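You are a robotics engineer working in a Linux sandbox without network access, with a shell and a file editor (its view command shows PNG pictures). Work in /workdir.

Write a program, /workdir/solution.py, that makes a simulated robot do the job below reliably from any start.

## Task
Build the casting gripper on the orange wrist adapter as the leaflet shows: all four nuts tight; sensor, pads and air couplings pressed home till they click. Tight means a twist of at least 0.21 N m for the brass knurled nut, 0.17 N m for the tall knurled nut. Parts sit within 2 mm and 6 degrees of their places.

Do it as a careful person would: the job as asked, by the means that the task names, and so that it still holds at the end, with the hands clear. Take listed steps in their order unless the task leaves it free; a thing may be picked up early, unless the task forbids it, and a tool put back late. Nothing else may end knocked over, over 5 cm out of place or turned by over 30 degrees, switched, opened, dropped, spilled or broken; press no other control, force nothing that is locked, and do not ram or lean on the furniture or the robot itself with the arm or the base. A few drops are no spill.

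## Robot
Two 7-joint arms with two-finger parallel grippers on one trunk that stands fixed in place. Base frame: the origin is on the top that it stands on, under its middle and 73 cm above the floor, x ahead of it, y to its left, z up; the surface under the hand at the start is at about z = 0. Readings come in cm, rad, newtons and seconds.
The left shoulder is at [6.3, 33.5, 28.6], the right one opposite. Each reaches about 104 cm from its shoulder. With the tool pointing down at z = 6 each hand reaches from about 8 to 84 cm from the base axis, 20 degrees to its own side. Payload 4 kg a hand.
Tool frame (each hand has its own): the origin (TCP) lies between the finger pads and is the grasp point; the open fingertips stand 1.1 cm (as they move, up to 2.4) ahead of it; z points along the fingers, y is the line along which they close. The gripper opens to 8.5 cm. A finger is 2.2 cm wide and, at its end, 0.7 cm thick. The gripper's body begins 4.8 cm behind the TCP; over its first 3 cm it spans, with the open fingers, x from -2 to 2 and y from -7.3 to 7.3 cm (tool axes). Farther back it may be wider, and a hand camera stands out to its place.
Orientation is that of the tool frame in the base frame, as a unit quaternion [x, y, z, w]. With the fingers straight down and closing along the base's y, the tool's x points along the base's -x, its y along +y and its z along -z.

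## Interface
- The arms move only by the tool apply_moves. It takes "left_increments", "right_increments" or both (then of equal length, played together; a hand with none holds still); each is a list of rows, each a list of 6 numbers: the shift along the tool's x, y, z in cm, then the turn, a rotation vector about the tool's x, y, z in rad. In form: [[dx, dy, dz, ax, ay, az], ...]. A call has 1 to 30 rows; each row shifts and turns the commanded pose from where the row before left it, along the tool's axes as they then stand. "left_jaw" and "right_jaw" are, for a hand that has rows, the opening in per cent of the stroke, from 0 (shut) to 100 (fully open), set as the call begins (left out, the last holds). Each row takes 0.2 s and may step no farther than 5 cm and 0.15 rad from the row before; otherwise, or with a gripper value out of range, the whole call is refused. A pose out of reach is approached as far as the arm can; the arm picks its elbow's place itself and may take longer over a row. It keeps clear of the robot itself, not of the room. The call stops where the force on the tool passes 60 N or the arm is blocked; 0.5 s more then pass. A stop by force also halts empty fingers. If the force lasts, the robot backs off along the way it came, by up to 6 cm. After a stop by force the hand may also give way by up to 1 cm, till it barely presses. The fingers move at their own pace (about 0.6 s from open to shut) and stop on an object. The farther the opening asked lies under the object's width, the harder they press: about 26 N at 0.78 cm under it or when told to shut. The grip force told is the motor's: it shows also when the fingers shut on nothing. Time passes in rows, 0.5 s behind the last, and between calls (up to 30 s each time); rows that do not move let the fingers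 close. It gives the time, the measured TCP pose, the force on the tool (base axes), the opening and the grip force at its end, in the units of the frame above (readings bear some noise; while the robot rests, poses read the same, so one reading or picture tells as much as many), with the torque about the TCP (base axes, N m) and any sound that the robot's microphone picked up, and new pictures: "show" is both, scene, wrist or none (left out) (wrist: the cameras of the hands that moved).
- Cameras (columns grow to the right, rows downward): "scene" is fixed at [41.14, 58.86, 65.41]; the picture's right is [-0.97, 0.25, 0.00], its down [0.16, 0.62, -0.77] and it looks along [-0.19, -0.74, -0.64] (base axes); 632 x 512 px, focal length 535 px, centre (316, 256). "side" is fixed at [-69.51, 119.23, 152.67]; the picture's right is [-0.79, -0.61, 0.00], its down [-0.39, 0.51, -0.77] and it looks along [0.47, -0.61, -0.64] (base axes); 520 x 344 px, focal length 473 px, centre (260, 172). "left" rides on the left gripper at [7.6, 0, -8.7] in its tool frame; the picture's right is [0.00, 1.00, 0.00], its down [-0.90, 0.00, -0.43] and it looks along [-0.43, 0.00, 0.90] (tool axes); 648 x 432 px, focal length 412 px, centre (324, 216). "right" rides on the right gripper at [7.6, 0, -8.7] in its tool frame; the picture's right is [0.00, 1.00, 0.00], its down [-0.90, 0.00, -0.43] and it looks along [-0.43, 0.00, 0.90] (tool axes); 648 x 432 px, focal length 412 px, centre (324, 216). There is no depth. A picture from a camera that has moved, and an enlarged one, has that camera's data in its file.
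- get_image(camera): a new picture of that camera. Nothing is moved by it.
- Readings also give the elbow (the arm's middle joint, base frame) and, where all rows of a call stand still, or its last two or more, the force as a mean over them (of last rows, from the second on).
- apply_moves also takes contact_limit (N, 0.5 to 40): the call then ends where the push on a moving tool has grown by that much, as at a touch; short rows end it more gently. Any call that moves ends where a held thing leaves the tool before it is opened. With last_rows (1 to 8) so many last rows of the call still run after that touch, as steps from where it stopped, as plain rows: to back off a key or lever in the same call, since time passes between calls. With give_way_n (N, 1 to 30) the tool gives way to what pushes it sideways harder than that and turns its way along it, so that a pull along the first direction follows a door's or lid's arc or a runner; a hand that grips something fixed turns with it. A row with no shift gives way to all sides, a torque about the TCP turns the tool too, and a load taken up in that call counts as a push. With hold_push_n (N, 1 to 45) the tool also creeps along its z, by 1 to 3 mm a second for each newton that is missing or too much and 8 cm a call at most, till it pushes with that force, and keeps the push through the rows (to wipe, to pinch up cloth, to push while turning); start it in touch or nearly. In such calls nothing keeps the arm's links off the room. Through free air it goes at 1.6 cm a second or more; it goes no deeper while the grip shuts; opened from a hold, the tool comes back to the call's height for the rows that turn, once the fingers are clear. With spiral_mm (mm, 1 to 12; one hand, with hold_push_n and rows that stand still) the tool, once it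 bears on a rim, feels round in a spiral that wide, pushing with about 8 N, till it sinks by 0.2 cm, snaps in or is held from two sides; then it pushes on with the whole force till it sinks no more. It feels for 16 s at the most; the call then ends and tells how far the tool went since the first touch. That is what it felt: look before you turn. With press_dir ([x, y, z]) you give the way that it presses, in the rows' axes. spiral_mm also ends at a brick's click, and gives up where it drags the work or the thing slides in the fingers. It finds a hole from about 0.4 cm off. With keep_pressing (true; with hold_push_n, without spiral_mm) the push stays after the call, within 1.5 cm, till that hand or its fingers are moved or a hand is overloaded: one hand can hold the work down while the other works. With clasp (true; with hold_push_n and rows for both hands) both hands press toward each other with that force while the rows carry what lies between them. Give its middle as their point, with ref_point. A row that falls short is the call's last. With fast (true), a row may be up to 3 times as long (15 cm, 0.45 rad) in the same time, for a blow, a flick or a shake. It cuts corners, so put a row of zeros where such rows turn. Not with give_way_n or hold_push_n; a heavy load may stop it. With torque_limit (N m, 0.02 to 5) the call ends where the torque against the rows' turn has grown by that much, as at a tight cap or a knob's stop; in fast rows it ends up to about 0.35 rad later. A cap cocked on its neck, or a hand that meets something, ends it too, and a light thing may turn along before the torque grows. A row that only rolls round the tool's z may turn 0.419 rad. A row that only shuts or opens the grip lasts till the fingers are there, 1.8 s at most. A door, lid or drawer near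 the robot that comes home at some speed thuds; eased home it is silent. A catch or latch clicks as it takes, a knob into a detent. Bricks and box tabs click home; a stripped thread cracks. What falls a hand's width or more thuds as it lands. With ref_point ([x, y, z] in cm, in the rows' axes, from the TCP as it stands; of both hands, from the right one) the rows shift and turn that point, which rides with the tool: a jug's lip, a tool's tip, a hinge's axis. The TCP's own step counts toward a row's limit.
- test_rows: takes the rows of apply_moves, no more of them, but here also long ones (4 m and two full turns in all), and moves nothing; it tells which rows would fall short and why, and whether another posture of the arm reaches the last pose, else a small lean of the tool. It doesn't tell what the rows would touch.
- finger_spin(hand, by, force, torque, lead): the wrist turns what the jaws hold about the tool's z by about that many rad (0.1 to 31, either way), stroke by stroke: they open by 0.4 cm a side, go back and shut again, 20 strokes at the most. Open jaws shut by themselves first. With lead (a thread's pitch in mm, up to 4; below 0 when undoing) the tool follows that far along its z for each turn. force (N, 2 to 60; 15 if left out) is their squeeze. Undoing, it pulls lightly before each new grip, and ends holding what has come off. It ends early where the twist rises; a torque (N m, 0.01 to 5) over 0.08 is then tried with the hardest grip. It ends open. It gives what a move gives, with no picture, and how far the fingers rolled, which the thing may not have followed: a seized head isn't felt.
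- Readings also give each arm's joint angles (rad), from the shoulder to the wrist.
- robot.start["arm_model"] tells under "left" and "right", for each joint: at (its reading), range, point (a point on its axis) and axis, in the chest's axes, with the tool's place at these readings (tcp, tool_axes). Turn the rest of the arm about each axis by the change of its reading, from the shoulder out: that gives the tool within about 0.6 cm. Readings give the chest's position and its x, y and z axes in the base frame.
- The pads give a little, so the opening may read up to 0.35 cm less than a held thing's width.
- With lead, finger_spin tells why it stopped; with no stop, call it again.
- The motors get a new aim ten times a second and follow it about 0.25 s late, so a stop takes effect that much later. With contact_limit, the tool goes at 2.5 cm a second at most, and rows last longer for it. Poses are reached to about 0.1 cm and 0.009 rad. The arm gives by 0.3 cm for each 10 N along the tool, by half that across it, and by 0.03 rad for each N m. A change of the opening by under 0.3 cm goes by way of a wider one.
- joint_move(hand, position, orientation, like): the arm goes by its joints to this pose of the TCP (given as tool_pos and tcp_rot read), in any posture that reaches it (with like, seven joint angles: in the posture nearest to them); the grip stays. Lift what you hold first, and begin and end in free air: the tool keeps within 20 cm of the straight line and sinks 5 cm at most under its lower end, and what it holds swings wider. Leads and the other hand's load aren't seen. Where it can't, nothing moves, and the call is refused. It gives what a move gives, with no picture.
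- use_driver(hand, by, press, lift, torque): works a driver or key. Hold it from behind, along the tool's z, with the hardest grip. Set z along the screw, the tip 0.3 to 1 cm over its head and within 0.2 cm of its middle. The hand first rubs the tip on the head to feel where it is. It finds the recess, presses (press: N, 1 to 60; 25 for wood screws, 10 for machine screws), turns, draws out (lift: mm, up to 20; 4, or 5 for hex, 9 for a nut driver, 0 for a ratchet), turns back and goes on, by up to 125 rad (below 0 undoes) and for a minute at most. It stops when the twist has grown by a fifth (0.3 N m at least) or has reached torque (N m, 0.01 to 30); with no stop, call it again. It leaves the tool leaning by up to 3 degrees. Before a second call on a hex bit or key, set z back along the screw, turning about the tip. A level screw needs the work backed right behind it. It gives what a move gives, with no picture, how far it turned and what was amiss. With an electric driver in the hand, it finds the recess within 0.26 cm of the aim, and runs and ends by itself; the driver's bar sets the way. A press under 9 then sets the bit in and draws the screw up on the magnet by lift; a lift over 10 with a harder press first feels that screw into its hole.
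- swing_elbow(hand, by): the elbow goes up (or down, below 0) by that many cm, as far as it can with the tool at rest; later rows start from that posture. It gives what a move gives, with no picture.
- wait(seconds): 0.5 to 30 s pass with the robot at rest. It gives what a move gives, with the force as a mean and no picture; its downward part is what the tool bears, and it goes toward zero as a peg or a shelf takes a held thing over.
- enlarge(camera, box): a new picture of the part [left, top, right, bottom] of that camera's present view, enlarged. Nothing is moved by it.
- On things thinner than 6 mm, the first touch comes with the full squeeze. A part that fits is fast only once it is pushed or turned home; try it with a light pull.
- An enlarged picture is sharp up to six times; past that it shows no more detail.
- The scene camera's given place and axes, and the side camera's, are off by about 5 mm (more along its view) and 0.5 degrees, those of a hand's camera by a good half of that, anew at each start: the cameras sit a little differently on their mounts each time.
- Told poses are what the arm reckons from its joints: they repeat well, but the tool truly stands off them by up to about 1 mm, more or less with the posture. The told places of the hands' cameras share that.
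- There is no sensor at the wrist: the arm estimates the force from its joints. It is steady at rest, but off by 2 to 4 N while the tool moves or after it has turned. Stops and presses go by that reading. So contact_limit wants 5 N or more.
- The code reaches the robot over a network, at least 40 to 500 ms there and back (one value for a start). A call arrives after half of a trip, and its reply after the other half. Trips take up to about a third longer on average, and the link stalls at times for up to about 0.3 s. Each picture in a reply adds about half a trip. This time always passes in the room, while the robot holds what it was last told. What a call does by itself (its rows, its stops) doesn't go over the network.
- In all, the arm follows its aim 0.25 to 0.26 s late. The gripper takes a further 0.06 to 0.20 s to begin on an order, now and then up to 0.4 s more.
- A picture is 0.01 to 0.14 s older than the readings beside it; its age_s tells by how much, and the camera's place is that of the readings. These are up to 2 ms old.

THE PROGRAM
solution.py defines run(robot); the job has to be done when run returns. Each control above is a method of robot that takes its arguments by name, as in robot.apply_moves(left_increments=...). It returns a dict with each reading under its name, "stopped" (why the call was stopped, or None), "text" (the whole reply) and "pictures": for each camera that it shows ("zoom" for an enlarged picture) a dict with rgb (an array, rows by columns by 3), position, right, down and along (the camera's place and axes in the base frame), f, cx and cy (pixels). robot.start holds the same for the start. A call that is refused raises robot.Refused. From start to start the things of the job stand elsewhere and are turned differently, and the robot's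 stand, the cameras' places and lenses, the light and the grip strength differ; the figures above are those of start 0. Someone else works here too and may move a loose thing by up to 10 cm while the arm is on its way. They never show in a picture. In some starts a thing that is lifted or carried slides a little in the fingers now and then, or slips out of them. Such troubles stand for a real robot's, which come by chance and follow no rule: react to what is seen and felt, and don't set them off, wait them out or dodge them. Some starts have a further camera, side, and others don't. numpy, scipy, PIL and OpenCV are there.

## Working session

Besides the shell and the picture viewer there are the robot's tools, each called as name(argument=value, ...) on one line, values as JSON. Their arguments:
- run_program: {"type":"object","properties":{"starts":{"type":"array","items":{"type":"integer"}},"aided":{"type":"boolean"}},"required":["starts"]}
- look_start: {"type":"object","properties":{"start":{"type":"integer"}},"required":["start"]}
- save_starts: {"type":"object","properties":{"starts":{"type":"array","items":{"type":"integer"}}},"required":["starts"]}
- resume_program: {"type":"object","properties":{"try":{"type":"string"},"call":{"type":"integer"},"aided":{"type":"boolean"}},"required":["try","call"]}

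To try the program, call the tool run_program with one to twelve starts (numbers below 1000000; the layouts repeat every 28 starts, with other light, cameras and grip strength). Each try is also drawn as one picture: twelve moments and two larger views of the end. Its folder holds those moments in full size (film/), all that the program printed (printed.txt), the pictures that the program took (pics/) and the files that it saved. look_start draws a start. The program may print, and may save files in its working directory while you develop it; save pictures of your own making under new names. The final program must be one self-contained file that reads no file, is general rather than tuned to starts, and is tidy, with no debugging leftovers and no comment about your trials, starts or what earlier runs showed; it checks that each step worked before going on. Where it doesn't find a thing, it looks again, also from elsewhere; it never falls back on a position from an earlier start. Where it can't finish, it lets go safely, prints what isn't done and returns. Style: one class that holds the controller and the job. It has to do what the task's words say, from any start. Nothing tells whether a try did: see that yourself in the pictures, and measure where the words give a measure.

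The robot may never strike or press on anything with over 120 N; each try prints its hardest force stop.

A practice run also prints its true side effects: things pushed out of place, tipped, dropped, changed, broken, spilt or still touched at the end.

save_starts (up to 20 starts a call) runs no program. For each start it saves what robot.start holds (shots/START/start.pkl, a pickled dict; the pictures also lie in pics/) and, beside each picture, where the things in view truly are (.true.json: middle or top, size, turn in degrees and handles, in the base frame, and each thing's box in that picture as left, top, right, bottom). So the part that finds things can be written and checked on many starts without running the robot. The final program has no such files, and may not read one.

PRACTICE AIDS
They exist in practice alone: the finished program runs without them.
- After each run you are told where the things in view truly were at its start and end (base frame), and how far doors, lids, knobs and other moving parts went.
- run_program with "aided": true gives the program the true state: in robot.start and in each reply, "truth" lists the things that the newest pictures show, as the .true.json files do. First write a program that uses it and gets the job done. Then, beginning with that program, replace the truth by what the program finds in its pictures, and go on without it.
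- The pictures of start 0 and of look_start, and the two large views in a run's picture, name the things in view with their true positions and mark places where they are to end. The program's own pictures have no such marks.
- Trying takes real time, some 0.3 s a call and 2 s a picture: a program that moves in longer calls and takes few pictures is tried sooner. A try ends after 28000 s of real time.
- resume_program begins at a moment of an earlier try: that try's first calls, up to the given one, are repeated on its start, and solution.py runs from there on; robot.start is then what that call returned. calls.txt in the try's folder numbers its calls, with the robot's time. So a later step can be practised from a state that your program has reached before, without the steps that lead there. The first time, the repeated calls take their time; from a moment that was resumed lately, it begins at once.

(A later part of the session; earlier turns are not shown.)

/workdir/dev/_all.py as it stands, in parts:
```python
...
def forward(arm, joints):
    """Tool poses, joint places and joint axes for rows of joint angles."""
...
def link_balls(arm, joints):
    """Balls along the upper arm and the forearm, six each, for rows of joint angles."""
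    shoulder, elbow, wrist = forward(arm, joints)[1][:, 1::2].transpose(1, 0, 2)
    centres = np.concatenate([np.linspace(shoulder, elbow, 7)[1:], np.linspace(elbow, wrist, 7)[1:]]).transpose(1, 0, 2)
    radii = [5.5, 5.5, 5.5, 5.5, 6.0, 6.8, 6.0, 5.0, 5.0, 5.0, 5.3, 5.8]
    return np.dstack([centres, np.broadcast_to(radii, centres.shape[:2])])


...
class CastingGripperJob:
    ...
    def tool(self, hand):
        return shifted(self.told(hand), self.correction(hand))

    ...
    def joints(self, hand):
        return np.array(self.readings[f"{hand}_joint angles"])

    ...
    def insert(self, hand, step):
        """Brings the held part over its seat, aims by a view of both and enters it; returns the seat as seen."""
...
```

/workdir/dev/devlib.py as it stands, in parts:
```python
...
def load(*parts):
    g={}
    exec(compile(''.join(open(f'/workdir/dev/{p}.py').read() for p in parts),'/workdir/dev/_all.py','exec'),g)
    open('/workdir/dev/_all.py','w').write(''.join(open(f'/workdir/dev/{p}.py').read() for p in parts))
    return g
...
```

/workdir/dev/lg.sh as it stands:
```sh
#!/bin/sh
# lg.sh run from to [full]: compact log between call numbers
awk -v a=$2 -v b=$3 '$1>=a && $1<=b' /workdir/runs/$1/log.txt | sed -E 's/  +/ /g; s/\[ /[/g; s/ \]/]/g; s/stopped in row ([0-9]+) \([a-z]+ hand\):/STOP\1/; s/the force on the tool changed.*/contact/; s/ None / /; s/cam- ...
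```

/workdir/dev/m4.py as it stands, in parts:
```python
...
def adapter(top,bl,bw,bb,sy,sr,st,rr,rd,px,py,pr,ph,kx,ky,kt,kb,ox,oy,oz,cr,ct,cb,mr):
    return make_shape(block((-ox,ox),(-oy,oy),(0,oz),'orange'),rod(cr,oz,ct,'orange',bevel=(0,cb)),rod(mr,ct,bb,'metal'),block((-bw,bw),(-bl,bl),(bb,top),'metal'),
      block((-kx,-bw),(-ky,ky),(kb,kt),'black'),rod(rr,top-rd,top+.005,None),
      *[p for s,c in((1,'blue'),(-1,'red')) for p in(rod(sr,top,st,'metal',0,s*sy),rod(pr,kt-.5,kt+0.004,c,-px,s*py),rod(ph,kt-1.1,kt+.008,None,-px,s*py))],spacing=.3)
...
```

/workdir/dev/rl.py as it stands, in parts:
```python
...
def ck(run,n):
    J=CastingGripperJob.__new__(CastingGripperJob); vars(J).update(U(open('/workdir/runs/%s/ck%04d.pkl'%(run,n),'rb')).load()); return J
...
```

run_program(starts=[28,30,44,43], aided=true)

```text
start 28: the program ran to its end; ended at 1743 s after 694 calls; force stops 0; side effects: none; picture: runs/016_start28/film.png
truly, at the start (base frame, cm): centring ring middle [36.3, 21.7, 0.6], turned -144.0 degrees; gripper body middle [23.5, -16.5, 3.2], turned -92.0 degrees; gripper finger middle [21.2, -55.4, 2.2], turned -14.0 degrees; gripper finger middle [41.9, -24.7, 3.0], turned -44.0 degrees; part sensor middle [10.6, -25.0, 1.4], turned 65.0 degrees; blue air coupling middle [18.0, -13.0, 1.7], turned -71.0 degrees; red air coupling middle [31.3, 18.0, 1.7], turned -124.0 degrees; brass knurled nut middle [25.8, -39.3, 2.5], turned -38.0 degrees; brass knurled nut middle [11.6, -42.2, 1.3], turned -86.0 degrees; tall knurled nut middle [35.6, -47.6, 3.4], turned -14.0 degrees; tall knurled nut middle [30.1, -46.7, 3.4], turned -158.0 degrees; nylon finger pad middle [28.4, 5.2, 2.6], turned 135.0 degrees; nylon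 finger pad middle [23.8, 5.7, 2.6], turned 160.0 degrees; leaflet middle [60.3, -5.3, 13.3], turned -85.0 degrees; parts board middle [26.2, -41.4, 0.8], turned -84.0 degrees; parts board middle [30.4, 6.7, 0.8], turned -90.0 degrees
truly, at the end (base frame, cm): centring ring middle [35.8, -18.0, 5.2], turned -52.0 degrees; gripper body middle [35.8, -17.9, 8.4], turned -90.0 degrees; gripper finger middle [35.8, -13.2, 11.6], turned 90.0 degrees; gripper finger middle [35.7, -22.6, 11.6], turned -90.0 degrees; part sensor middle [35.8, -17.9, 9.0], turned -27.0 degrees; blue air coupling middle [30.2, -14.8, 5.9], turned 169.0 degrees; red air coupling middle [30.2, -21.2, 5.9], turned 176.0 degrees; brass knurled nut middle [35.8, -6.2, 6.9], turned -49.0 degrees; brass knurled nut middle [35.8, -29.8, 6.9], turned -127.0 degrees; tall knurled nut middle [35.8, -11.5, 12.2], turned 97.0 degrees; tall knurled nut middle [35.8, -24.3, 12.2], turned 42.0 degrees; nylon finger pad middle [35.8, -20.6, 13.9], turned 150.0 degrees; nylon finger pad middle [35.8, -15.2, 13.9], turned 172.0 degrees; knurled pump nut middle [37.3, 32.5, 2.8], turned 90.0 degrees; knurled pump nut middle [31.3, 32.5, 2.8], turned 90.0 degrees; pump rotor middle [43.8, 34.0, 3.7], turned 90.0 degrees
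Setback: the finger slipped out of the right hand.
Setback: the ring does not go into its seat.
Setback: the ring is no longer where it was.
Setback: the ring does not go into its seat.
Setback: the right hand did not get hold of the brass nut.
Setback: the left hand finds no way to [ 20. -39.  12.].
Setback: the finger slipped out of the right hand.
Setback: the tall nut slipped out of the right hand.
The gripper is built.
t 1743 calls 694 cpu 103

start 30: the program ran to its end; ended at 1455 s after 490 calls; force stops 0; side effects: gr air red is still touched; picture: runs/016_start30/film.png
truly, at the start (base frame, cm): centring ring middle [43.5, -26.9, 2.1], turned 123.0 degrees; gripper body middle [11.5, -43.8, 3.2], turned 178.0 degrees; gripper finger middle [38.4, -80.4, 3.1], turned -15.0 degrees; gripper finger middle [26.8, -57.4, 2.5], turned -40.0 degrees; part sensor middle [18.8, -28.3, 1.4], turned -129.0 degrees; blue air coupling middle [44.4, -32.9, 1.7], turned -52.0 degrees; red air coupling middle [18.0, -60.8, 1.7], turned 20.0 degrees; brass knurled nut middle [19.0, -53.8, 1.0], turned 91.0 degrees; brass knurled nut middle [42.4, -61.1, 1.0], turned 82.0 degrees; tall knurled nut middle [12.9, -55.2, 1.9], turned -117.0 degrees; tall knurled nut middle [28.5, -72.9, 3.4], turned -147.0 degrees; nylon finger pad middle [26.0, -25.1, 2.6], turned 56.0 degrees; nylon finger pad middle [35.7, -32.2, 1.1], turned -9.0 degrees; parts board middle [24.3, -75.2, 0.8], turned -71.0 degrees; pump rotor middle [43.8, 4.0, 3.7], turned 90.0 degrees; knurled pump nut middle [37.3, 2.5, 2.8], turned 90.0 degrees
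truly, at the end (base frame, cm): centring ring middle [35.8, -48.0, 5.2], turned 24.0 degrees; gripper body middle [35.8, -48.0, 8.4], turned -90.0 degrees; gripper finger middle [35.9, -43.4, 11.6], turned 90.0 degrees; gripper finger middle [35.8, -52.7, 11.6], turned -90.0 degrees; part sensor middle [35.8, -48.0, 9.0], turned -104.0 degrees; blue air coupling middle [30.2, -44.8, 5.9], turned -160.0 degrees; red air coupling middle [15.6, -65.2, 11.3], turned 43.0 degrees; brass knurled nut middle [35.8, -59.8, 6.9], turned 165.0 degrees; brass knurled nut middle [35.8, -36.2, 6.9], turned 131.0 degrees; tall knurled nut middle [35.8, -41.6, 12.2], turned -60.0 degrees; tall knurled nut middle [35.8, -54.4, 12.2], turned -82.0 degrees; nylon finger pad middle [35.8, -50.7, 13.9], turned -95.0 degrees; nylon finger pad middle [35.9, -45.4, 13.9], turned -10.0 degrees; parts board middle [34.3, -19.5, 0.8], turned -94.0 degrees; parts board middle [24.3, -75.2, 0.8], turned -71.0 degrees; knurled valve cap middle [23.8, 3.0, 2.8], turned 90.0 degrees
Setback: the finger needs another grip.
Setback: the red coupling slipped out of the right hand.
Setback: the red coupling slipped out of the right hand.
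Setback: the red coupling slipped out of the right hand.
Setback: the right hand was stopped on its way: stopped in row 25 (right hand): the arm was blocked (forearm on something outside); the commanded pose is now the measured one.
Setback: the right hand was stopped on its way: stopped in row 1 (right hand): the arm was blocked (forearm on something outside); the commanded pose is now the measured one.
Setback: the right hand was stopped on its way: stopped in row 1 (right hand): the arm was blocked (forearm on something outside); the commanded pose is now the measured one.
Setback: the right hand was stopped on its way: stopped in row 1 (right hand): the arm was blocked (forearm on something outside); the commanded pose is now the measured one.
Giving up: the setbacks do not end.
Setback: the right hand was stopped on its way: stopped in row 1 (right hand): the arm was blocked (forearm on something outside); the commanded pose is now the measured one.
Setback: the right hand was stopped on its way: stopped in row 1 (right hand): the arm was blocked (forearm on something outside); the commanded pose is now the measured one.
Setback: the right hand was stopped on its way: stopped in row 1 (right hand): the arm was blocked (forearm on something outside); the commanded pose is now the measured one.
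The hands could not be taken clear.
Not fitted: red coupling.
t 1454 calls 490 cpu 70

start 44: the program ran to its end; ended at 1339 s after 452 calls; force stops 0; side effects: none; picture: runs/016_start44/film.png
truly, at the start (base frame, cm): centring ring middle [42.9, -14.2, 0.6], turned -101.0 degrees; gripper body middle [7.1, -47.5, 3.2], turned 156.0 degrees; gripper finger middle [35.1, -82.6, 2.2], turned 179.0 degrees; gripper finger middle [19.6, -85.8, 2.2], turned 24.0 degrees; part sensor middle [31.0, -33.2, 1.4], turned 142.0 degrees; blue air coupling middle [38.9, -31.6, 1.7], turned -71.0 degrees; red air coupling middle [13.1, -19.6, 1.7], turned 138.0 degrees; brass knurled nut middle [35.5, -76.4, 2.5], turned -75.0 degrees; brass knurled nut middle [19.3, -60.5, 1.0], turned 102.0 degrees; tall knurled nut middle [39.3, -49.0, 1.9], turned -42.0 degrees; tall knurled nut middle [40.8, -63.9, 1.9], turned -44.0 degrees; nylon finger pad middle [27.1, -9.0, 1.1], turned -37.0 degrees; nylon finger pad middle [20.0, -35.8, 1.1], turned -122.0 degrees; parts board middle [28.8, -73.5, 0.8], turned -90.0 degrees; pump rotor middle [38.8, 4.0, 3.7], turned 90.0 degrees; knurled pump nut middle [32.3, 2.5, 2.8], turned 90.0 degrees
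truly, at the end (base frame, cm): centring ring middle [30.8, -48.0, 5.2], turned -89.0 degrees; gripper body middle [30.8, -48.0, 8.4], turned -90.0 degrees; gripper finger middle [30.8, -43.3, 11.6], turned 90.0 degrees; gripper finger middle [30.8, -52.6, 11.6], turned -90.0 degrees; part sensor middle [30.8, -48.0, 9.0], turned 98.0 degrees; blue air coupling middle [25.2, -44.8, 5.9], turned 49.0 degrees; red air coupling middle [25.2, -51.2, 5.9], turned -87.0 degrees; brass knurled nut middle [30.8, -36.2, 6.9], turned -139.0 degrees; brass knurled nut middle [30.8, -59.8, 6.9], turned -13.0 degrees; tall knurled nut middle [30.8, -54.4, 12.2], turned -22.0 degrees; tall knurled nut middle [30.8, -41.6, 12.2], turned 136.0 degrees; nylon finger pad middle [30.8, -50.6, 13.9], turned 24.0 degrees; nylon finger pad middle [30.8, -45.3, 13.9], turned -31.0 degrees; valve piston middle [18.8, 13.5, 3.6], turned 90.0 degrees; pump flange middle [30.1, 11.0, 2.4], turned -90.0 degrees; valve spring middle [18.8, 8.5, 2.9], turned 90.0 degrees
The gripper is built.
t 1338 calls 452 cpu 61

start 43: the program ran to its end; ended at 1697 s after 582 calls; force stops 0; side effects: none; picture: runs/016_start43/film.png
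truly, at the start (base frame, cm): centring ring middle [28.3, -14.5, 0.6], turned -155.0 degrees; gripper body middle [23.3, -53.5, 3.2], turned -85.0 degrees; gripper finger middle [42.3, -64.7, 2.2], turned 93.0 degrees; gripper finger middle [18.4, -70.8, 2.2], turned 151.0 degrees; part sensor middle [54.2, -28.8, 1.4], turned 110.0 degrees; blue air coupling middle [25.6, -36.4, 1.7], turned -135.0 degrees; red air coupling middle [13.9, -27.9, 1.7], turned -169.0 degrees; brass knurled nut middle [16.4, -59.5, 1.0], turned 134.0 degrees; brass knurled nut middle [45.4, -72.1, 2.5], turned 174.0 degrees; tall knurled nut middle [16.5, -88.2, 1.0], turned 20.0 degrees; tall knurled nut middle [45.6, -56.1, 1.9], turned 98.0 degrees; nylon finger pad middle [14.7, -21.2, 1.1], turned 77.0 degrees; nylon finger pad middle [30.7, -40.7, 1.1], turned -68.0 degrees; leaflet middle [58.8, -55.1, 13.3], turned -90.0 degrees; knurled pump nut middle [37.3, -2.5, 2.8], turned 90.0 degrees; knurled pump nut middle [31.3, -2.5, 2.8], turned 90.0 degrees
truly, at the end (base frame, cm): centring ring middle [35.8, -53.0, 5.2], turned -29.0 degrees; gripper body middle [35.8, -53.0, 8.4], turned 90.0 degrees; gripper finger middle [35.8, -48.3, 11.6], turned 90.0 degrees; gripper finger middle [35.8, -57.6, 11.6], turned -90.0 degrees; part sensor middle [35.8, -53.0, 9.0], turned -55.0 degrees; blue air coupling middle [30.2, -49.8, 5.9], turned 120.0 degrees; red air coupling middle [30.2, -56.2, 5.9], turned -49.0 degrees; brass knurled nut middle [35.8, -41.2, 6.9], turned 157.0 degrees; brass knurled nut middle [35.8, -64.8, 6.9], turned -127.0 degrees; tall knurled nut middle [35.8, -46.6, 12.2], turned 174.0 degrees; tall knurled nut middle [35.8, -59.4, 12.2], turned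 94.0 degrees; nylon finger pad middle [35.8, -50.3, 13.9], turned -173.0 degrees; nylon finger pad middle [35.8, -55.6, 13.9], turned -68.0 degrees; leaflet middle [63.7, 34.0, 13.3], turned -90.0 degrees; parts board middle [33.8, 65.0, 0.8], turned -90.0 degrees
Setback: the body is not fast in its place.
Setback: the body caught on something.
Setback: the pad slipped out of the left hand.
The gripper is built.
t 1697 calls 582 cpu 74
```

```bash
cd /workdir; for r in 28 30 44 43; do echo == $r; grep -E "LADDER|HEARD" runs/016_start$r/log.txt | sed -E 's/  +/ /g; s/the twist at the wrist rose to the torque asked for/TWIST/; s/est-true.*true [0-9.]+ yaw/yaw/' | grep -v snap | cut -c1-330; done
```

```text
== 28
 425 943.2 LADDER 0.07 TWIST 2.304 3 yaw -150.0 true -95.0 
 428 956.7 LADDER 0.12 TWIST 0.035 2 yaw -150.0 true -109.0 
 431 969.6 LADDER 0.17 TWIST 0.017 2 yaw -150.0 true -111.0 
 434 982.8 LADDER 0.21 TWIST 0.017 2 yaw -150.0 true -113.0 t: 982.8 left_tool_pos: [35.86, 32.86, 31.59] left_tcp_rot: [0.825, -0.565, 0.001, 0.002] left_ft_force: [-1.4, 0.6, 0.8] left_mean force: [-1.19, 0.46, 0.96] left_torque: [-0.3, -0.04, -0.05] left_grip_width: 4.04 left_grip_force: 0.0 left_joint angles: [-0.248, -0.005
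 437 995.5 LADDER 0.26 TWIST 0.0 2 yaw -150.0 true -114.0 
 440 1008.5 LADDER 0.32 TWIST 0.017 2 yaw -150.0 true -116.0 
 443 1021.9 LADDER 0.42 TWIST 0.017 2 yaw -150.0 true -121.0 
 446 1035.3 LADDER 0.55 TWIST 0.017 2 yaw -150.0 true -123.0 
 449 1056.6 LADDER 0.7 None 3.002 2 yaw -150.0 true -126.0 
 452 1084.0 LADDER 0.9 None 3.002 3 yaw -150.0 true -126.0 
 455 1110.1 LADDER 1.2 None 3.002 3 yaw -150.0 true -127.0 
 514 1253.5 HEARD thud
== 30
 326 1022.4 LADDER 0.07 TWIST 2.147 3 yaw 105.1 true -22.0 
 329 1036.1 LADDER 0.12 TWIST 0.209 2 yaw 105.1 true -32.0 
 332 1049.1 LADDER 0.17 TWIST 0.017 2 yaw 105.1 true -36.0 
 335 1062.0 LADDER 0.21 TWIST 0.035 2 yaw 105.1 true -40.0 t: 1062.0 left_tool_pos: [25.3, 26.98, 38.66] left_tcp_rot: [0.9, 0.436, -0.001, 0.0] left_ft_force: [1.7, -0.8, 1.1] left_mean force: [1.88, -0.57, 0.99] left_torque: [0.08, 0.19, -0.16] left_grip_width: 2.92 left_grip_force: 0.0 left_joint angles: [0.969, -0.325, 0.428
 338 1075.0 LADDER 0.26 TWIST 0.017 2 yaw 105.1 true -44.0 
 341 1087.8 LADDER 0.32 TWIST 0.035 2 yaw 105.1 true -47.0 
 344 1100.6 LADDER 0.42 TWIST 0.035 2 yaw 105.1 true -53.0 
 347 1113.7 LADDER 0.55 TWIST 0.017 2 yaw 105.1 true -57.0 
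 350 1126.7 LADDER 0.7 None 3.002 2 yaw 105.1 true -59.0 
 353 1152.5 LADDER 0.9 None 3.002 3 yaw 105.1 true -59.0 
 356 1187.8 LADDER 1.2 None 3.002 4 yaw 105.1 true -60.0 
 417 1310.2 HEARD thud
== 44
 339 975.4 LADDER 0.07 TWIST 2.827 3 yaw -149.7 true 165.0 
 342 989.3 LADDER 0.12 TWIST 0.314 2 yaw -149.7 true 158.0 
 345 1002.1 LADDER 0.17 TWIST 0.035 2 yaw -149.7 true 152.0 
 348 1014.9 LADDER 0.21 TWIST 0.035 2 yaw -149.7 true 149.0 t: 1014.9 left_tool_pos: [26.49, 32.89, 38.85] left_tcp_rot: [0.829, 0.559, 0.0, -0.002] left_ft_force: [0.0, 1.0, -2.7] left_mean force: [0.25, 1.17, -2.72] left_torque: [-0.19, -0.14, -0.25] left_grip_width: 8.53 left_grip_force: 0.0 left_joint angles: [0.654, -0.312,
 351 1027.8 LADDER 0.26 TWIST 0.017 2 yaw -149.7 true 143.0 
 354 1040.7 LADDER 0.32 TWIST 0.035 2 yaw -149.7 true 140.0 
 357 1061.1 LADDER 0.42 None 3.002 2 yaw -149.7 true 138.0 
 360 1089.1 LADDER 0.55 None 3.002 3 yaw -149.7 true 137.0 
 363 1116.8 LADDER 0.7 None 3.002 3 yaw -149.7 true 137.0 
 366 1142.1 LADDER 0.9 None 3.002 3 yaw -149.7 true 136.0 
 369 1167.7 LADDER 1.2 None 3.002 3 yaw -149.7 true 136.0 
== 43
 261 707.4 LADDER 0.07 TWIST 2.374 3 yaw 105.0 true -82.0 
 264 722.5 LADDER 0.12 TWIST 0.314 2 yaw 105.0 true -92.0 
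 267 736.3 LADDER 0.17 TWIST 0.017 2 yaw 105.0 true -100.0 
 270 749.8 LADDER 0.21 TWIST 0.035 2 yaw 105.0 true -101.0 t: 749.8 left_tool_pos: [34.82, 24.41, 31.24] left_tcp_rot: [0.901, 0.433, -0.002, 0.004] left_ft_force: [0.8, -1.9, -1.2] left_mean force: [0.79, -1.82, -1.1] left_torque: [0.31, 0.07, -0.03] left_grip_width: 8.53 left_grip_force: 0.0 left_joint angles: [0.456, -0.012, 
 273 763.4 LADDER 0.26 TWIST 0.017 2 yaw 105.0 true -105.0 
 276 777.3 LADDER 0.32 TWIST 0.017 2 yaw 105.0 true -110.0 
 279 791.7 LADDER 0.42 TWIST 0.017 2 yaw 105.0 true -119.0 
 282 805.4 LADDER 0.55 TWIST 0.017 2 yaw 105.0 true -125.0 
 285 835.3 LADDER 0.7 None 3.002 3 yaw 105.0 true -126.0 
 288 862.6 LADDER 0.9 None 3.002 3 yaw 105.0 true -127.0 
 291 889.0 LADDER 1.2 None 3.002 3 yaw 105.0 true -127.0 
```

```bash
cd /workdir; grep -n -E "^ *[0-9]+ +[0-9.]+ +(! |> advance|> recover|> search|> clear)" runs/016_start28/log.txt | sed -E 's/  +/ /g' | cut -d: -f2- | cut -c1-120 | grep -v "! advance" | head -70
```

```text
 86 205.3 > clear_adapter
 92 222.5 ! take the finger slipped out of the right hand
 92 222.5 ! clear_adapter the finger slipped out of the right hand
 92 222.5 > recover
 93 224.4 > clear_adapter
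 93 224.4 > advance step0:ring
 93 224.4 > search finger
 229 419.8 ! insert the ring does not go into its seat
 229 419.8 > recover
 234 431.3 > advance step0:ring
 236 433.1 ! take the ring is no longer where it was
 236 433.1 > recover
 236 433.1 > advance step0:ring
 236 433.1 > search ring
 284 516.3 ! insert the ring does not go into its seat
 284 516.3 > recover
 289 528.6 > advance step0:ring
 303 552.2 > advance step1:body
 320 580.2 > advance step2:brass nut
 326 592.6 ! take the right hand did not get hold of the brass nut
 326 592.6 > recover
 327 594.5 > advance step2:brass nut
 327 594.5 > search brass nut
 337 619.7 ! take the left hand finds no way to [ 20. -39. 12.]
 337 619.7 > recover
 337 619.7 > advance step2:brass nut
 371 764.0 > advance step3:brass nut
 383 792.2 > advance step3:brass nut
 395 820.3 > advance step3:brass nut
 460 1121.9 > advance step4:sensor
 474 1164.0 > advance step4:sensor
 493 1201.9 > advance step5:finger
 507 1231.7 > advance step6:finger
 514 1253.5 ! put_down the finger slipped out of the right hand
 514 1253.5 > recover
 515 1254.4 > advance step6:finger
 515 1254.4 > search finger
 540 1306.9 > advance step7:tall nut
 571 1432.9 > advance step8:tall nut
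 577 1447.0 ! take the tall nut slipped out of the right hand
 577 1447.0 > recover
 577 1447.0 > advance step8:tall nut
 577 1447.0 > search tall nut
 613 1581.4 > advance step9:pad
 632 1618.0 > advance step10:pad
 651 1656.1 > advance step11:blue coupling
 670 1692.7 > advance step12:red coupling
 692 1737.9 > recover
```

```bash
cd /workdir; dev/lg.sh 016_start30 410 490 | cut -c1-200 | head -90
```

```text
 410 1292.7 look r v075 
 410 1292.7 seen-seat True est-true [-0.11 0.03 -0.03] tilt 0.0 true 1 yaw -104.9 true -160.0 [0. 0. 0.]
 410 1292.7 > advance step12:red coupling
 410 1292.7 < plan_for plan(right red coupling@[17.81 -60.81 1.67] T0 s13.7 c11 g0.72 tool [17.81 -60.81 4.09]/[180. 15.] open 3.2 place None) 
 412 1295.2 look r v076 
 412 1295.2 moved [0.06,0.00] red coupling@[17.84 -60.76 1.67] T0 s8.9 est-true [-0.16 0.04 -0.03] tilt 0.0 true 0 yaw 0.0 true 20.0
 414 1300.1 play r 2 {cl'9'} at [17.81 -60.73 4.08] F [1 1 0] w 3.25 
 416 1305.1 play r 9 {cl'20'} at [17.78 -60.74 11.6] F [0 0 1] w 1.77 
 417 1310.2 HEARD thud
 417 1310.2 play r 24 at [28.79 -52.58 16.81] F [1 -3 0] w 0.0 EXC
 417 1310.2 ! insert the red coupling slipped out of the right hand
 417 1310.2 ! advance the red coupling slipped out of the right hand
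 417 1310.2 > recover
 418 1312.1 > advance step12:red coupling
 418 1312.1 > search red coupling
 420 1315.6 look r v077 
 422 1318.5 look r v078 
 422 1318.5 > take_stock [v077,v078]
 424 1321.7 look l v079 
 424 1321.7 examined [28.39 -1.47 1.3] nothing
 426 1323.2 look l v080 
 426 1323.2 examined [23.14 -1.72 1.3] nothing
 428 1325.8 look l v081 
 428 1325.8 examined [34.39 -1.46 1.3] nothing
 430 1328.4 look l v082 
 430 1328.4 examined [25.66 -16.22 2.8] nothing
 432 1331.3 look r v083 
 432 1331.3 examined [24.67 -26.72 1.3] nothing
 432 1331.3 > set_posture right
 436 1339.8 look r v084 
 438 1344.7 look r v085 
 438 1344.7 examined [21.44 -47.48 1.3] red coupling@[21.14 -46.81 0.86] T88 s5.4 est-true [-0.16 0.09 -0.04] tilt 87.8 true 87 yaw -31.8 true 58.0
 438 1344.7 < plan_for plan(right red coupling@[21.14 -46.81 0.86] T88 s5.4 c12 g0.46 tool [21.5 -47.03 2.98]/[165.3 -32.] open 3.2 place [20.88 -59.53 0.86]/[90. 30.]) cpu 1
 440 1347.9 look r v086 
 440 1347.9 moved [0.08,0.01] red coupling@[21.09 -46.74 0.86] T87 s3.9 est-true [-0.21 0.16 -0.04] tilt 87.3 true 87 yaw -32.0 true 58.0
 442 1353.0 play r 2 {cl'9'} at [21.41 -46.92 3.02] F [1 3 1] w 3.25 
 444 1357.7 play r 9 {cl'20'} at [21.44 -46.94 10.55] F [1 -2 -2] w 1.77 
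 444 1357.7 > put_down right [20.88 -59.53 0.86]/[90. 30.]
 446 1360.0 look r v087 
 446 1360.0 in hand change [-0.05 -0.02 -0.] [0. 0.3 0.01] agree [7.6 19.5] est-true [-0.13 0.14 -0.1] tilt 89.8 true 89 yaw -68.1 true 30.0
 447 1363.8 play r 14 {cl'12'} at [21.97 -61.26 4.38] F [-2 2 0] w 0.0 EXC
 447 1363.8 ! put_down the red coupling slipped out of the right hand
 447 1363.8 ! advance the red coupling slipped out of the right hand
 447 1363.8 > recover
 448 1366.4 > advance step12:red coupling
 448 1366.4 > search red coupling
 450 1369.2 look r v088 
 452 1372.6 look r v089 
 452 1372.6 > take_stock [v088,v089]
 455 1381.7 look r v090 
 457 1386.2 look r v091 
 459 1393.0 look r v092 
 459 1393.0 examined [30.21 -58.47 1.3] red coupling@[29.63 -58.52 0.87] T87 s4.5 est-true [-0.17 -0.02 -0.03] tilt 87.1 true 87 yaw -33.7 true -109.0
 459 1393.0 < plan_for plan(right red coupling@[29.63 -58.52 0.87] T87 s4.5 c21 g0.13 tool [30.29 -58.76 3.01]/[169. -19.4] open 2.6 place [20.27 -60.14 0.86]/[90. -120.]) cpu 1
 461 1398.8 look r v093 
 461 1398.8 moved [0.04,0.03] red coupling@[29.64 -58.43 0.86] T87 s4.3 est-true [-0.16 0.07 -0.04] tilt 87.3 true 87 yaw -36.1 true -109.0
 463 1403.8 play r 2 {cl'9'} at [30.27 -58.72 2.95] F [-1 1 -1] w 2.6 
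 465 1408.6 play r 9 {cl'20'} at [30.26 -58.7 10.49] F [0 -2 1] w 1.8 
 465 1408.6 > put_down right [20.27 -60.14 0.86]/[90. -120.]
 467 1410.1 look r v094 
 467 1410.1 in hand change [-0. -0.02 -0.03] [0. -1.45 -0.01] agree [6.1 15.3] est-true [-0.09 0.06 -0.03] tilt 91.6 true 90 yaw 173.1 true -119.0
 468 1414.3 play r 14 {cl'12'} at [22.29 -61.4 3.72] F [1 2 -2] w 0.0 EXC
 468 1414.3 ! put_down the red coupling slipped out of the right hand
 468 1414.3 ! advance the red coupling slipped out of the right hand
 468 1414.3 > recover
 469 1416.2 > advance step12:red coupling
 469 1416.2 > search red coupling
 471 1419.3 look r v095 
 473 1422.8 look r v096 
 473 1422.8 > take_stock [v095,v096]
 475 1424.8 look r v097 
 477 1428.6 look r v098 
 477 1428.6 examined [17.96 -63.23 1.3] red coupling@[18.28 -62.66 0.86] T88 s5.4 est-true [-0.02 0.14 -0.04] tilt 88.0 true 87 yaw -144.2 true -68.0
 477 1428.6 < plan_for plan(right red coupling@[18.28 -62.66 0.86] T88 s5.4 c22 g0.44 tool [17.56 -63.18 2.97]/[153.7 -144.3] open 2.8 place [15.71 -63.98 0.]/[0. 30.]) 
 479 1431.5 look r v099 
 479 1431.5 moved [0.11,0.02] red coupling@[18.37 -62.61 0.86] T87 s4.8 est-true [0.07 0.19 -0.04] tilt 86.9 true 87 yaw -144.0 true -68.0
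 481 1436.8 play r 2 {cl'9'} at [17.64 -63.16 3.06] F [0 1 -1] w 2.81 
 483 1441.8 play r 9 {cl'20'} at [17.7 -63.1 10.53] F [1 0 1] w 1.77 
 483 1441.8 > put_down right [15.71 -63.98 0.]/[0. 30.]
 484 1447.6 play r 25 at [14.25 -65.23 13.59] F [-2 5 -2] w 1.77 STOP25 the arm was blocked (forearm on something outside); cp is now the measured one
 484 1447.6 ! put_down the right hand was stopped on its way: STOP25 the arm was blocked (forearm on something outside); the commanded pose is now the measured one
 484 1447.6 ! advance the right hand was stopped on its way: STOP25 the arm was blocked (forearm on something outside); the commanded pose is now the measured one
 484 1447.6 > recover
 484 1447.6 > put_aside right
 484 1447.6 > put_down right [15.71 -63.98 0.]/[0. 30.]
 485 1448.8 play r 1 at [14.12 -65.45 13.11] F [-3 6 -1] w 1.77 STOP1 the arm was blocked (forearm on something outside); cp is now the measured one
 485 1448.8 ! put_down the right hand was stopped on its way: STOP1 the arm was blocked (forearm on something outside); the commanded pose is now the measured one
 485 1448.8 ! put_aside the right hand was stopped on its way: STOP1 the arm was blocked (forearm on something outside); the commanded pose is now the measured one
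 485 1448.8 ! recover the right hand was stopped on its way: STOP1 the arm was blocked (forearm on something outside); the commanded pose is now the measured one
 485 1448.8 > recover
```

```bash
cd /workdir; dev/lg.sh 016_start30 483 485 full | cut -c1-220 | head -12; cat > /tmp/a.py <<'E'
import sys; sys.path.insert(0,'/workdir/dev')
from rl import *
np.set_printoptions(precision=1,suppress=True)
J=ck('016_start30',484)
q=J.joints('right'); print(q); print(forward(J.arms['right'],q[None])[1][0]); print(J.readings['right_elbow']); print(link_balls(J.arms['right'],q[None])[0]); print(J.tool('right'))
print(J.adapter.frame[:3,3])
E
python3 /tmp/a.py; ls runs/016_start30/film; python3 dev/rl.py 016_start30 s30 87 94
```

```text
 483 1441.8 play r 9 {cl'20'} at [17.7 -63.1 10.53] err [0. 0. 0.04] [-5 2 -2] F [1 0 1] Tz -0.04 w 1.77 q [-1.2 0.6 0.5 2.1 -0.7 1. -0.3] 
 483 1441.8 > put_down right [15.71 -63.98 0.]/[0. 30.]
 484 1447.6 play r 25 at [14.25 -65.23 13.59] err [0. 0. 0.] [0 0 0] F [-2 5 -2] Tz -1.38 w 1.77 q [-2.1 0.9 -0.4 1.7 -0.4 1.4 2.6] STOP25 the arm was blocked (forearm on something outside); cp is now the measu
 484 1447.6 ! put_down the right hand was stopped on its way: STOP25 the arm was blocked (forearm on something outside); the commanded pose is now the measured one
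 484 1447.6 ! advance the right hand was stopped on its way: STOP25 the arm was blocked (forearm on something outside); the commanded pose is now the measured one
 484 1447.6 > recover
 484 1447.6 > put_aside right
 484 1447.6 > put_down right [15.71 -63.98 0.]/[0. 30.]
 485 1448.8 play r 1 at [14.12 -65.45 13.11] err [0. 0. 0.] [0 0 0] F [-3 6 -1] Tz -1.46 w 1.77 q [-2.1 0.9 -0.4 1.7 -0.4 1.3 2.6] STOP1 the arm was blocked (forearm on something outside); cp is now the measure
 485 1448.8 ! put_down the right hand was stopped on its way: STOP1 the arm was blocked (forearm on something outside); the commanded pose is now the measured one
 485 1448.8 ! put_aside the right hand was stopped on its way: STOP1 the arm was blocked (forearm on something outside); the commanded pose is now the measured one
 485 1448.8 ! recover the right hand was stopped on its way: STOP1 the arm was blocked (forearm on something outside); the commanded pose is now the measured one
[-2.1  0.9 -0.4  1.7 -0.4  1.4  2.6]
[[  6.  -33.   15.7]
 [  5.6 -32.7  28.6]
 [ -3.7 -46.6  41.4]
 [-11.8 -61.1  54.4]
 [ -9.8 -72.9  37.3]
 [ -9.  -78.8  28.5]
 [  3.6 -71.4  20.4]]
[-11.79, -61.11, 54.4]
[[  2.7 -37.4  32.9   5.5]
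 [ -0.2 -42.2  37.2   5.5]
 [ -3.1 -46.9  41.5   5.5]
 [ -6.  -51.6  45.8   5.5]
 [ -8.9 -56.4  50.1   6. ]
 [-11.8 -61.1  54.4   6.8]
 [-11.3 -64.   50.1   6. ]
 [-10.9 -67.   45.8   5. ]
 [-10.4 -69.9  41.5   5. ]
 [ -9.9 -72.9  37.1   5. ]
 [ -9.5 -75.8  32.8   5.3]
 [ -9.  -78.8  28.5   5.8]]
[[  0.4   0.5   0.8  14.2]
 [  0.2  -0.9   0.4 -65.2]
 [  0.9  -0.   -0.5  13.6]
 [  0.    0.    0.    1. ]]
[ 35.7 -48.    0. ]
00_0s.png
01_39s.png
02_80s.png
03_126s.png
04_180s.png
05_248s.png
06_418s.png
07_659s.png
08_908s.png
09_1077s.png
10_1279s.png
11_1455s.png
```

View /workdir/runs/016_start30/film.png

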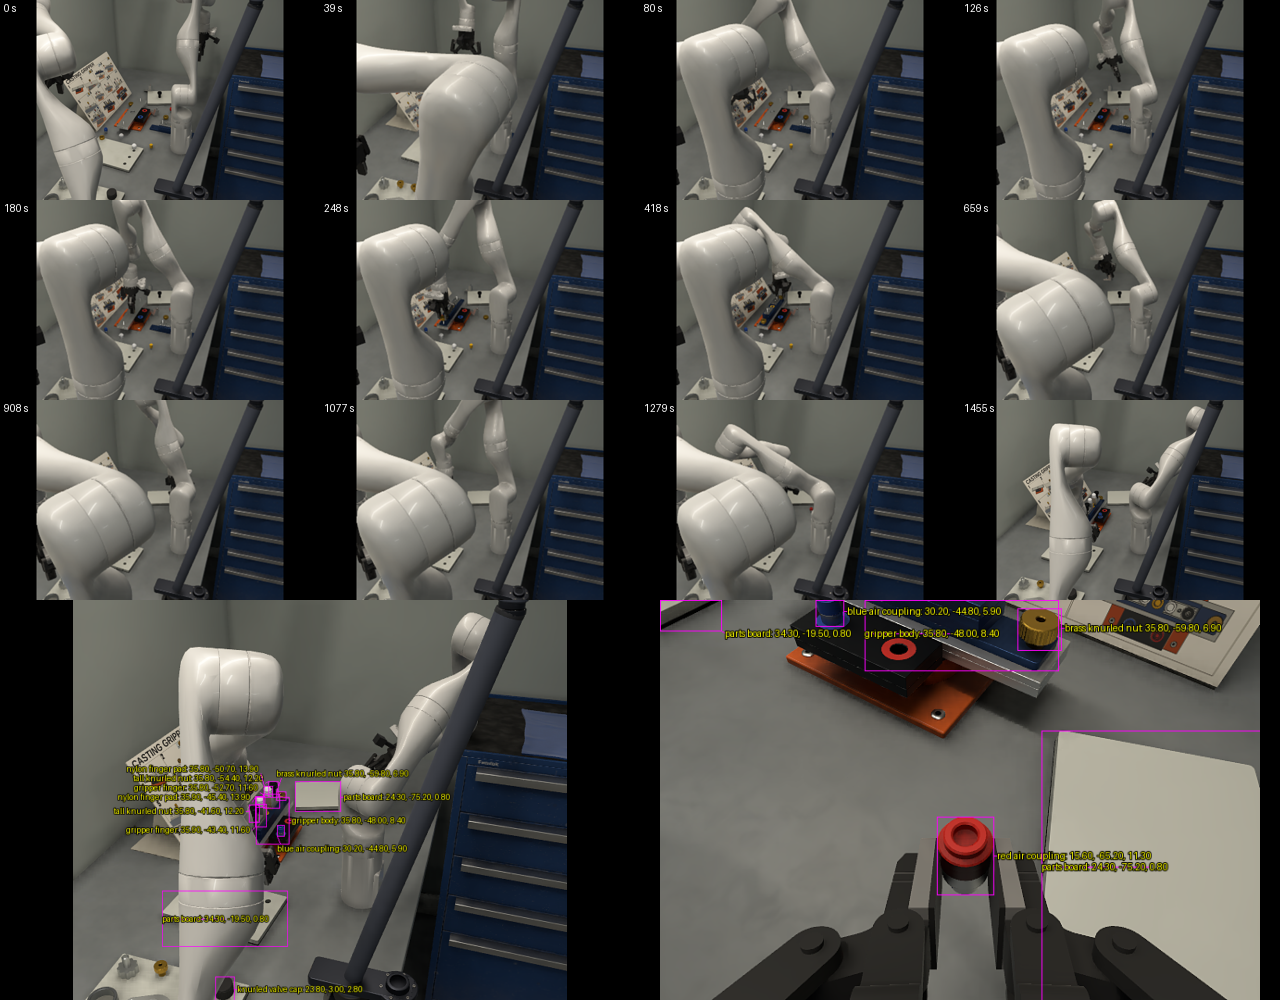

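```bash
cd /workdir; ls shots/2/pics shots/0/pics; cat > /tmp/a.py <<'E'
import pickle,cv2,numpy as np,os
ims=[]
for s in range(40):
    d=pickle.load(open('shots/%d/start.pkl'%s,'rb'))
    if 'side' in d['pictures']: ims.append((s,d['pictures']['side']['rgb'],d['pictures']['side']['position']))
print([(s,np.round(p)) for s,_,p in ims])
sel=ims[:1]+[i for i in ims if i[0] in (2,5,9,16,20,30,33,37)][:3]
o=[cv2.putText(cv2.resize(i[1],None,fx=1.4,fy=1.4).copy(),str(i[0]),(5,25),0,1,(255,255,0),2) for i in sel]
while len(o)<4: o.append(o[0]*0)
cv2.imwrite('pics/sides.png',np.vstack([np.hstack(o[:2]),np.hstack(o[2:])])[...,::-1])
E
python3 /tmp/a.py
```

```text
shots/0/pics:
000_left.json
000_left.png
000_left.true.json
000_right.json
000_right.png
000_right.true.json
000_scene.json
000_scene.png
000_scene.true.json
000_side.json
000_side.png
000_side.true.json

shots/2/pics:
000_left.json
000_left.png
000_left.true.json
000_right.json
000_right.png
000_right.true.json
000_scene.json
000_scene.png
000_scene.true.json
000_side.json
000_side.png
000_side.true.json
[(0, array([-70., 119., 153.])), (1, array([61., 67., 86.])), (2, array([56., 27., 71.])), (3, array([-16.,  37.,  82.])), (4, array([-10.,  -5., 111.])), (5, array([  -9., -108.,   94.])), (6, array([50., 71., 86.])), (7, array([57., 12., 94.])), (8, array([54., 55., 65.])), (9, array([-20., -36.,  90.])), (10, array([  2., -10., 113.])), (11, array([-18.,  93., 109.])), (12, array([-29.,  41., 115.])), (13, array([41., 77., 93.])), (14, array([-43., 102., 118.])), (15, array([-25., -94.,  91.])), (16, array([-31., -99.,  83.])), (17, array([57., 65., 98.])), (18, array([-13.,  61., 146.])), (19, array([-58.,  79., 111.])), (20, array([23., 20., 91.])), (21, array([-10.,  43.,  79.])), (22, array([ 42., -98.,  97.])),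 (23, array([   5., -106.,   85.])), (24, array([-10.,  -2., 106.])), (25, array([ -0.,  -8., 105.])), (26, array([ 16., 106.,  95.])), (27, array([-12., -81.,  87.])), (28, array([39., 87., 87.])), (29, array([37., 65., 98.])), (30, array([57., 30., 68.])), (31, array([39., 57., 63.])), (32, array([-76., 117., 118.])), (33, array([-54.,  81., 111.])), (34, array([-58.,  61., 130.])), (35, array([-6., 21., 85.])), (36, array([ 62.,  56., 115.])), (37, array([-10., -32.,  94.])), (38, array([-28.,  41.,  89.])), (39, array([45., 67., 84.]))]
```

View /workdir/pics/sides.png

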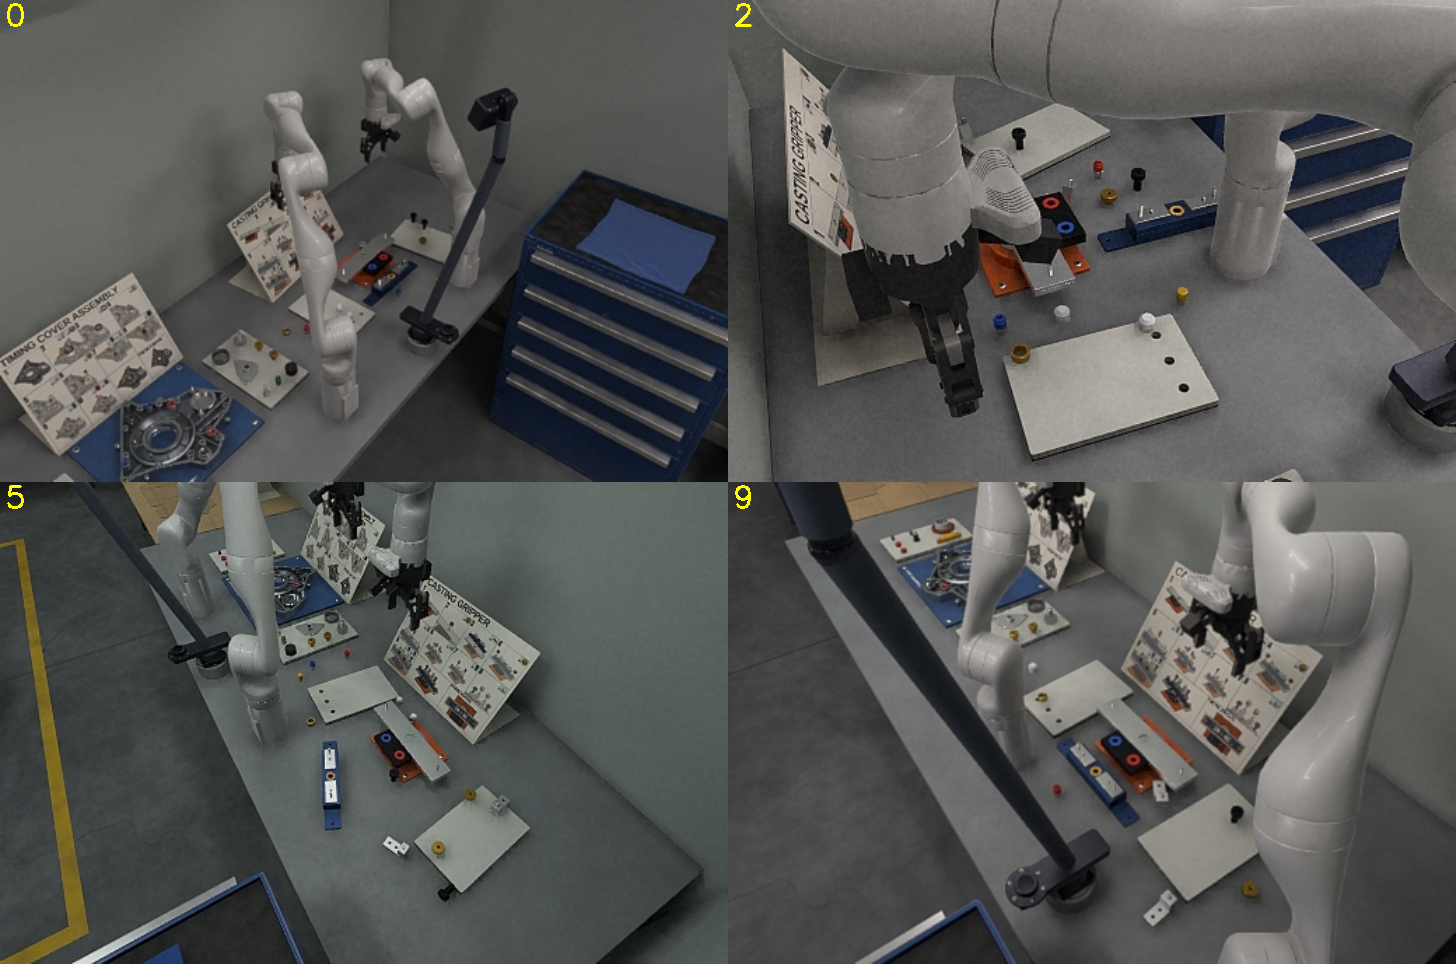

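```bash
cd /workdir; cat > /tmp/a.py <<'E'
import pickle,numpy as np
np.set_printoptions(precision=1,suppress=True)
A={0:(35.8,-18),5:(35.8,-58),9:(30.8,17),2:(35.8,-48)}
def ray(s,u,v):
    p=pickle.load(open('shots/%d/start.pkl'%s,'rb'))['pictures']['side']
    d=np.array(p['along'])+np.array(p['right'])*(u/1.4-p['cx'])/p['f']+np.array(p['down'])*(v/1.4-p['cy'])/p['f']
    return np.array(p['position'])-[*A[s],0],d/np.linalg.norm(d)
def tri(*r):
    M=sum(np.eye(3)-np.outer(d,d) for o,d in r); b=sum((np.eye(3)-np.outer(d,d))@o for o,d in r); x=np.linalg.solve(M,b)
    return x,[round(np.linalg.norm(np.cross(x-o,d)),1) for o,d in r]
print(tri(ray(0,527,237),ray(5,263,390),ray(9,249,419)))
x,_=tri(ray(0,527,237),ray(5,263,390),ray(9,249,419))
def lev(r,z): return r[0]+r[1]*(z-r[0][2])/r[1][2]
print('back',lev(ray(0,584,172),x[2]),'far',lev(ray(0,727,312),x[2]))
print('handle',lev(ray(5,235,398),x[2]-5),lev(ray(9,214,432),x[2]-5))
print('nb leaflet top right',tri(ray(0,134,274),ray(5,381,15))) 
print('nb leaflet foot right',lev(ray(0,180,362),0),lev(ray(5,342,122),0),lev(ray(9,341,107),0), 'left',lev(ray(0,55,453),0))
print('top at 26.5',lev(ray(0,134,274),26.5))
print('table edge',lev(ray(0,340,480),0),lev(ray(5,350,480),0),lev(ray(5,140,67),0),lev(ray(9,60,57),0))
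E
python3 /tmp/a.py
```

```text
(array([-47.7, -20.7,  22.4]), [np.float64(0.8), np.float64(0.5), np.float64(0.5)])
back [-47.9 -66.2  22.4] far [-106.9  -24.4   22.4]
handle [-52.4 -16.8  17.4] [-51.9 -17.4  17.4]
nb leaflet top right (array([29.1, 68.5, 32.8]), [np.float64(3.7), np.float64(3.7)])
nb leaflet foot right [16.3 68.1  0. ] [15.9 69.   0. ] [21.9 63.2  0. ] left [ 18.4 108.3   0. ]
top at 26.5 [30.4 66.7 26.5]
table edge [-45.6  69.    0. ] [-39.9 -36.2   0. ] [-41.2 150.    0. ] [-41.7 145.2   0. ]
```

```bash
cd /workdir; dev/lg.sh 016_start28 86 160 | cut -c1-190 | grep -v " look " | head -70
```

```text
 86 205.3 examined [36.18 21.2 1.3] ring@[36.27 21.92 0.63] T0 s20.1 est-true [-0.03 0.22 0.03] tilt 0.0 true 0 yaw 0.0 true -144.0
 86 205.3 adapter [35.84 -17.8 0.]/[0. -0.1] missing []
 86 205.3 > clear_adapter
 88 213.5 moved [0.09,0.00] finger@[41.97 -24.72 3.03] T0 s8.8 est-true [0.07 -0.02 0.03] tilt 0.0 true 0 yaw -44.8 true -44.0
 90 218.6 play r 2 {cl'9'} at [43.17 -25.95 3.26] F [0 0 0] w 3.83 
 92 222.5 play r 9 {cl'20'} at [43.66 -26.41 6.83] F [1 0 0] w 0.0 EXC
 92 222.5 ! take the finger slipped out of the right hand
 92 222.5 ! clear_adapter the finger slipped out of the right hand
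 92 222.5 > recover
 93 224.4 > clear_adapter
 93 224.4 < clear_adapter True 
 93 224.4 > advance step0:ring
 93 224.4 > search finger
 97 230.3 > take_stock [v039,v040]
 99 232.4 examined [39.58 -23.55 2.13] finger@[42.14 -24.8 3.03] T0 s19.7 est-true [0.04 -0.1 0.03] tilt 0.0 true 0 yaw -45.7 true -45.0
 99 232.4 < plan_for plan(right ring@[36.27 21.92 0.63] T0 s20.1 c10 g0.62 tool [36.27 21.92 2.99]/[180. 30.] open 3.9 place None) 
 102 245.3 moved [0.05,0.00] ring@[36.27 21.97 0.63] T0 s6.5 est-true [-0.03 0.27 0.03] tilt 0.0 true 0 yaw 0.0 true -144.0
 104 250.3 play r 2 {cl'9'} at [36.34 22.02 2.93] F [1 0 0] w 3.83 
 106 255.3 play r 8 {cl'20'} at [36.32 22.03 10.49] F [-2 0 -3] w 2.48 
 108 258.3 in hand change [-0.1 0.06 -0.] [0.2 0.47 -0.] agree [15.4 27.3] est-true [0.14 -0.05 -0.03] tilt 0.6 true 0 yaw 74.8 true -68.0
 109 261.2 play r 9 {cl'15'} at [35.8 -17.81 8.49] F [1 0 0] w 2.48 
 109 261.2 off [0.01 0.04 0.97]
 110 262.6 play r 7 {cl'6'} at [35.79 -17.8 8.13] F [-1 -1 1] w 2.48 STOP4 contact
 110 262.6 off [0. 0.05 0.61]
 111 264.4 play r 5 {cl'12'} at [35.84 -17.81 7.83] F [-1 1 2] w 2.44 STOP5 contact
 111 264.4 off [0.05 0.04 0.31]
 111 264.4 > feel_for_seat right
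 134 293.5 < feel_for_seat free 
 137 297.3 in hand change [-0.17 0.01 0.16] [-0.14 17.8 0.02] agree [12.4 21.7] est-true [0.09 -0.32 -0.3] tilt 18.0 true 19 yaw 58.6 true -79.0
 139 299.4 in hand change [0. 0. -0.] [0. 0.06 -0.] agree [12.6 22.] est-true [0.2 -0.35 -0.15] tilt 0.3 true 0 yaw 74.6 true -65.0
 140 302.3 play r 9 {cl'15'} at [35.48 -16.96 8.4] F [0 -2 2] w 2.44 
 141 303.2 play r 1 {cl'15'} at [35.55 -17.03 8.42] F [-1 0 -1] w 2.44 
 141 303.2 off [0.01 0.02 0.99]
 142 304.8 play r 7 {cl'6'} at [35.56 -17.05 8.02] F [2 1 0] w 2.44 STOP5 contact
 142 304.8 off [0.02 0. 0.59]
 143 306.3 play r 5 {cl'12'} at [35.56 -17.05 8.02] F [-1 0 1] w 2.44 STOP4 contact
 143 306.3 off [0.02 0. 0.59]
 143 306.3 > feel_for_seat right
```

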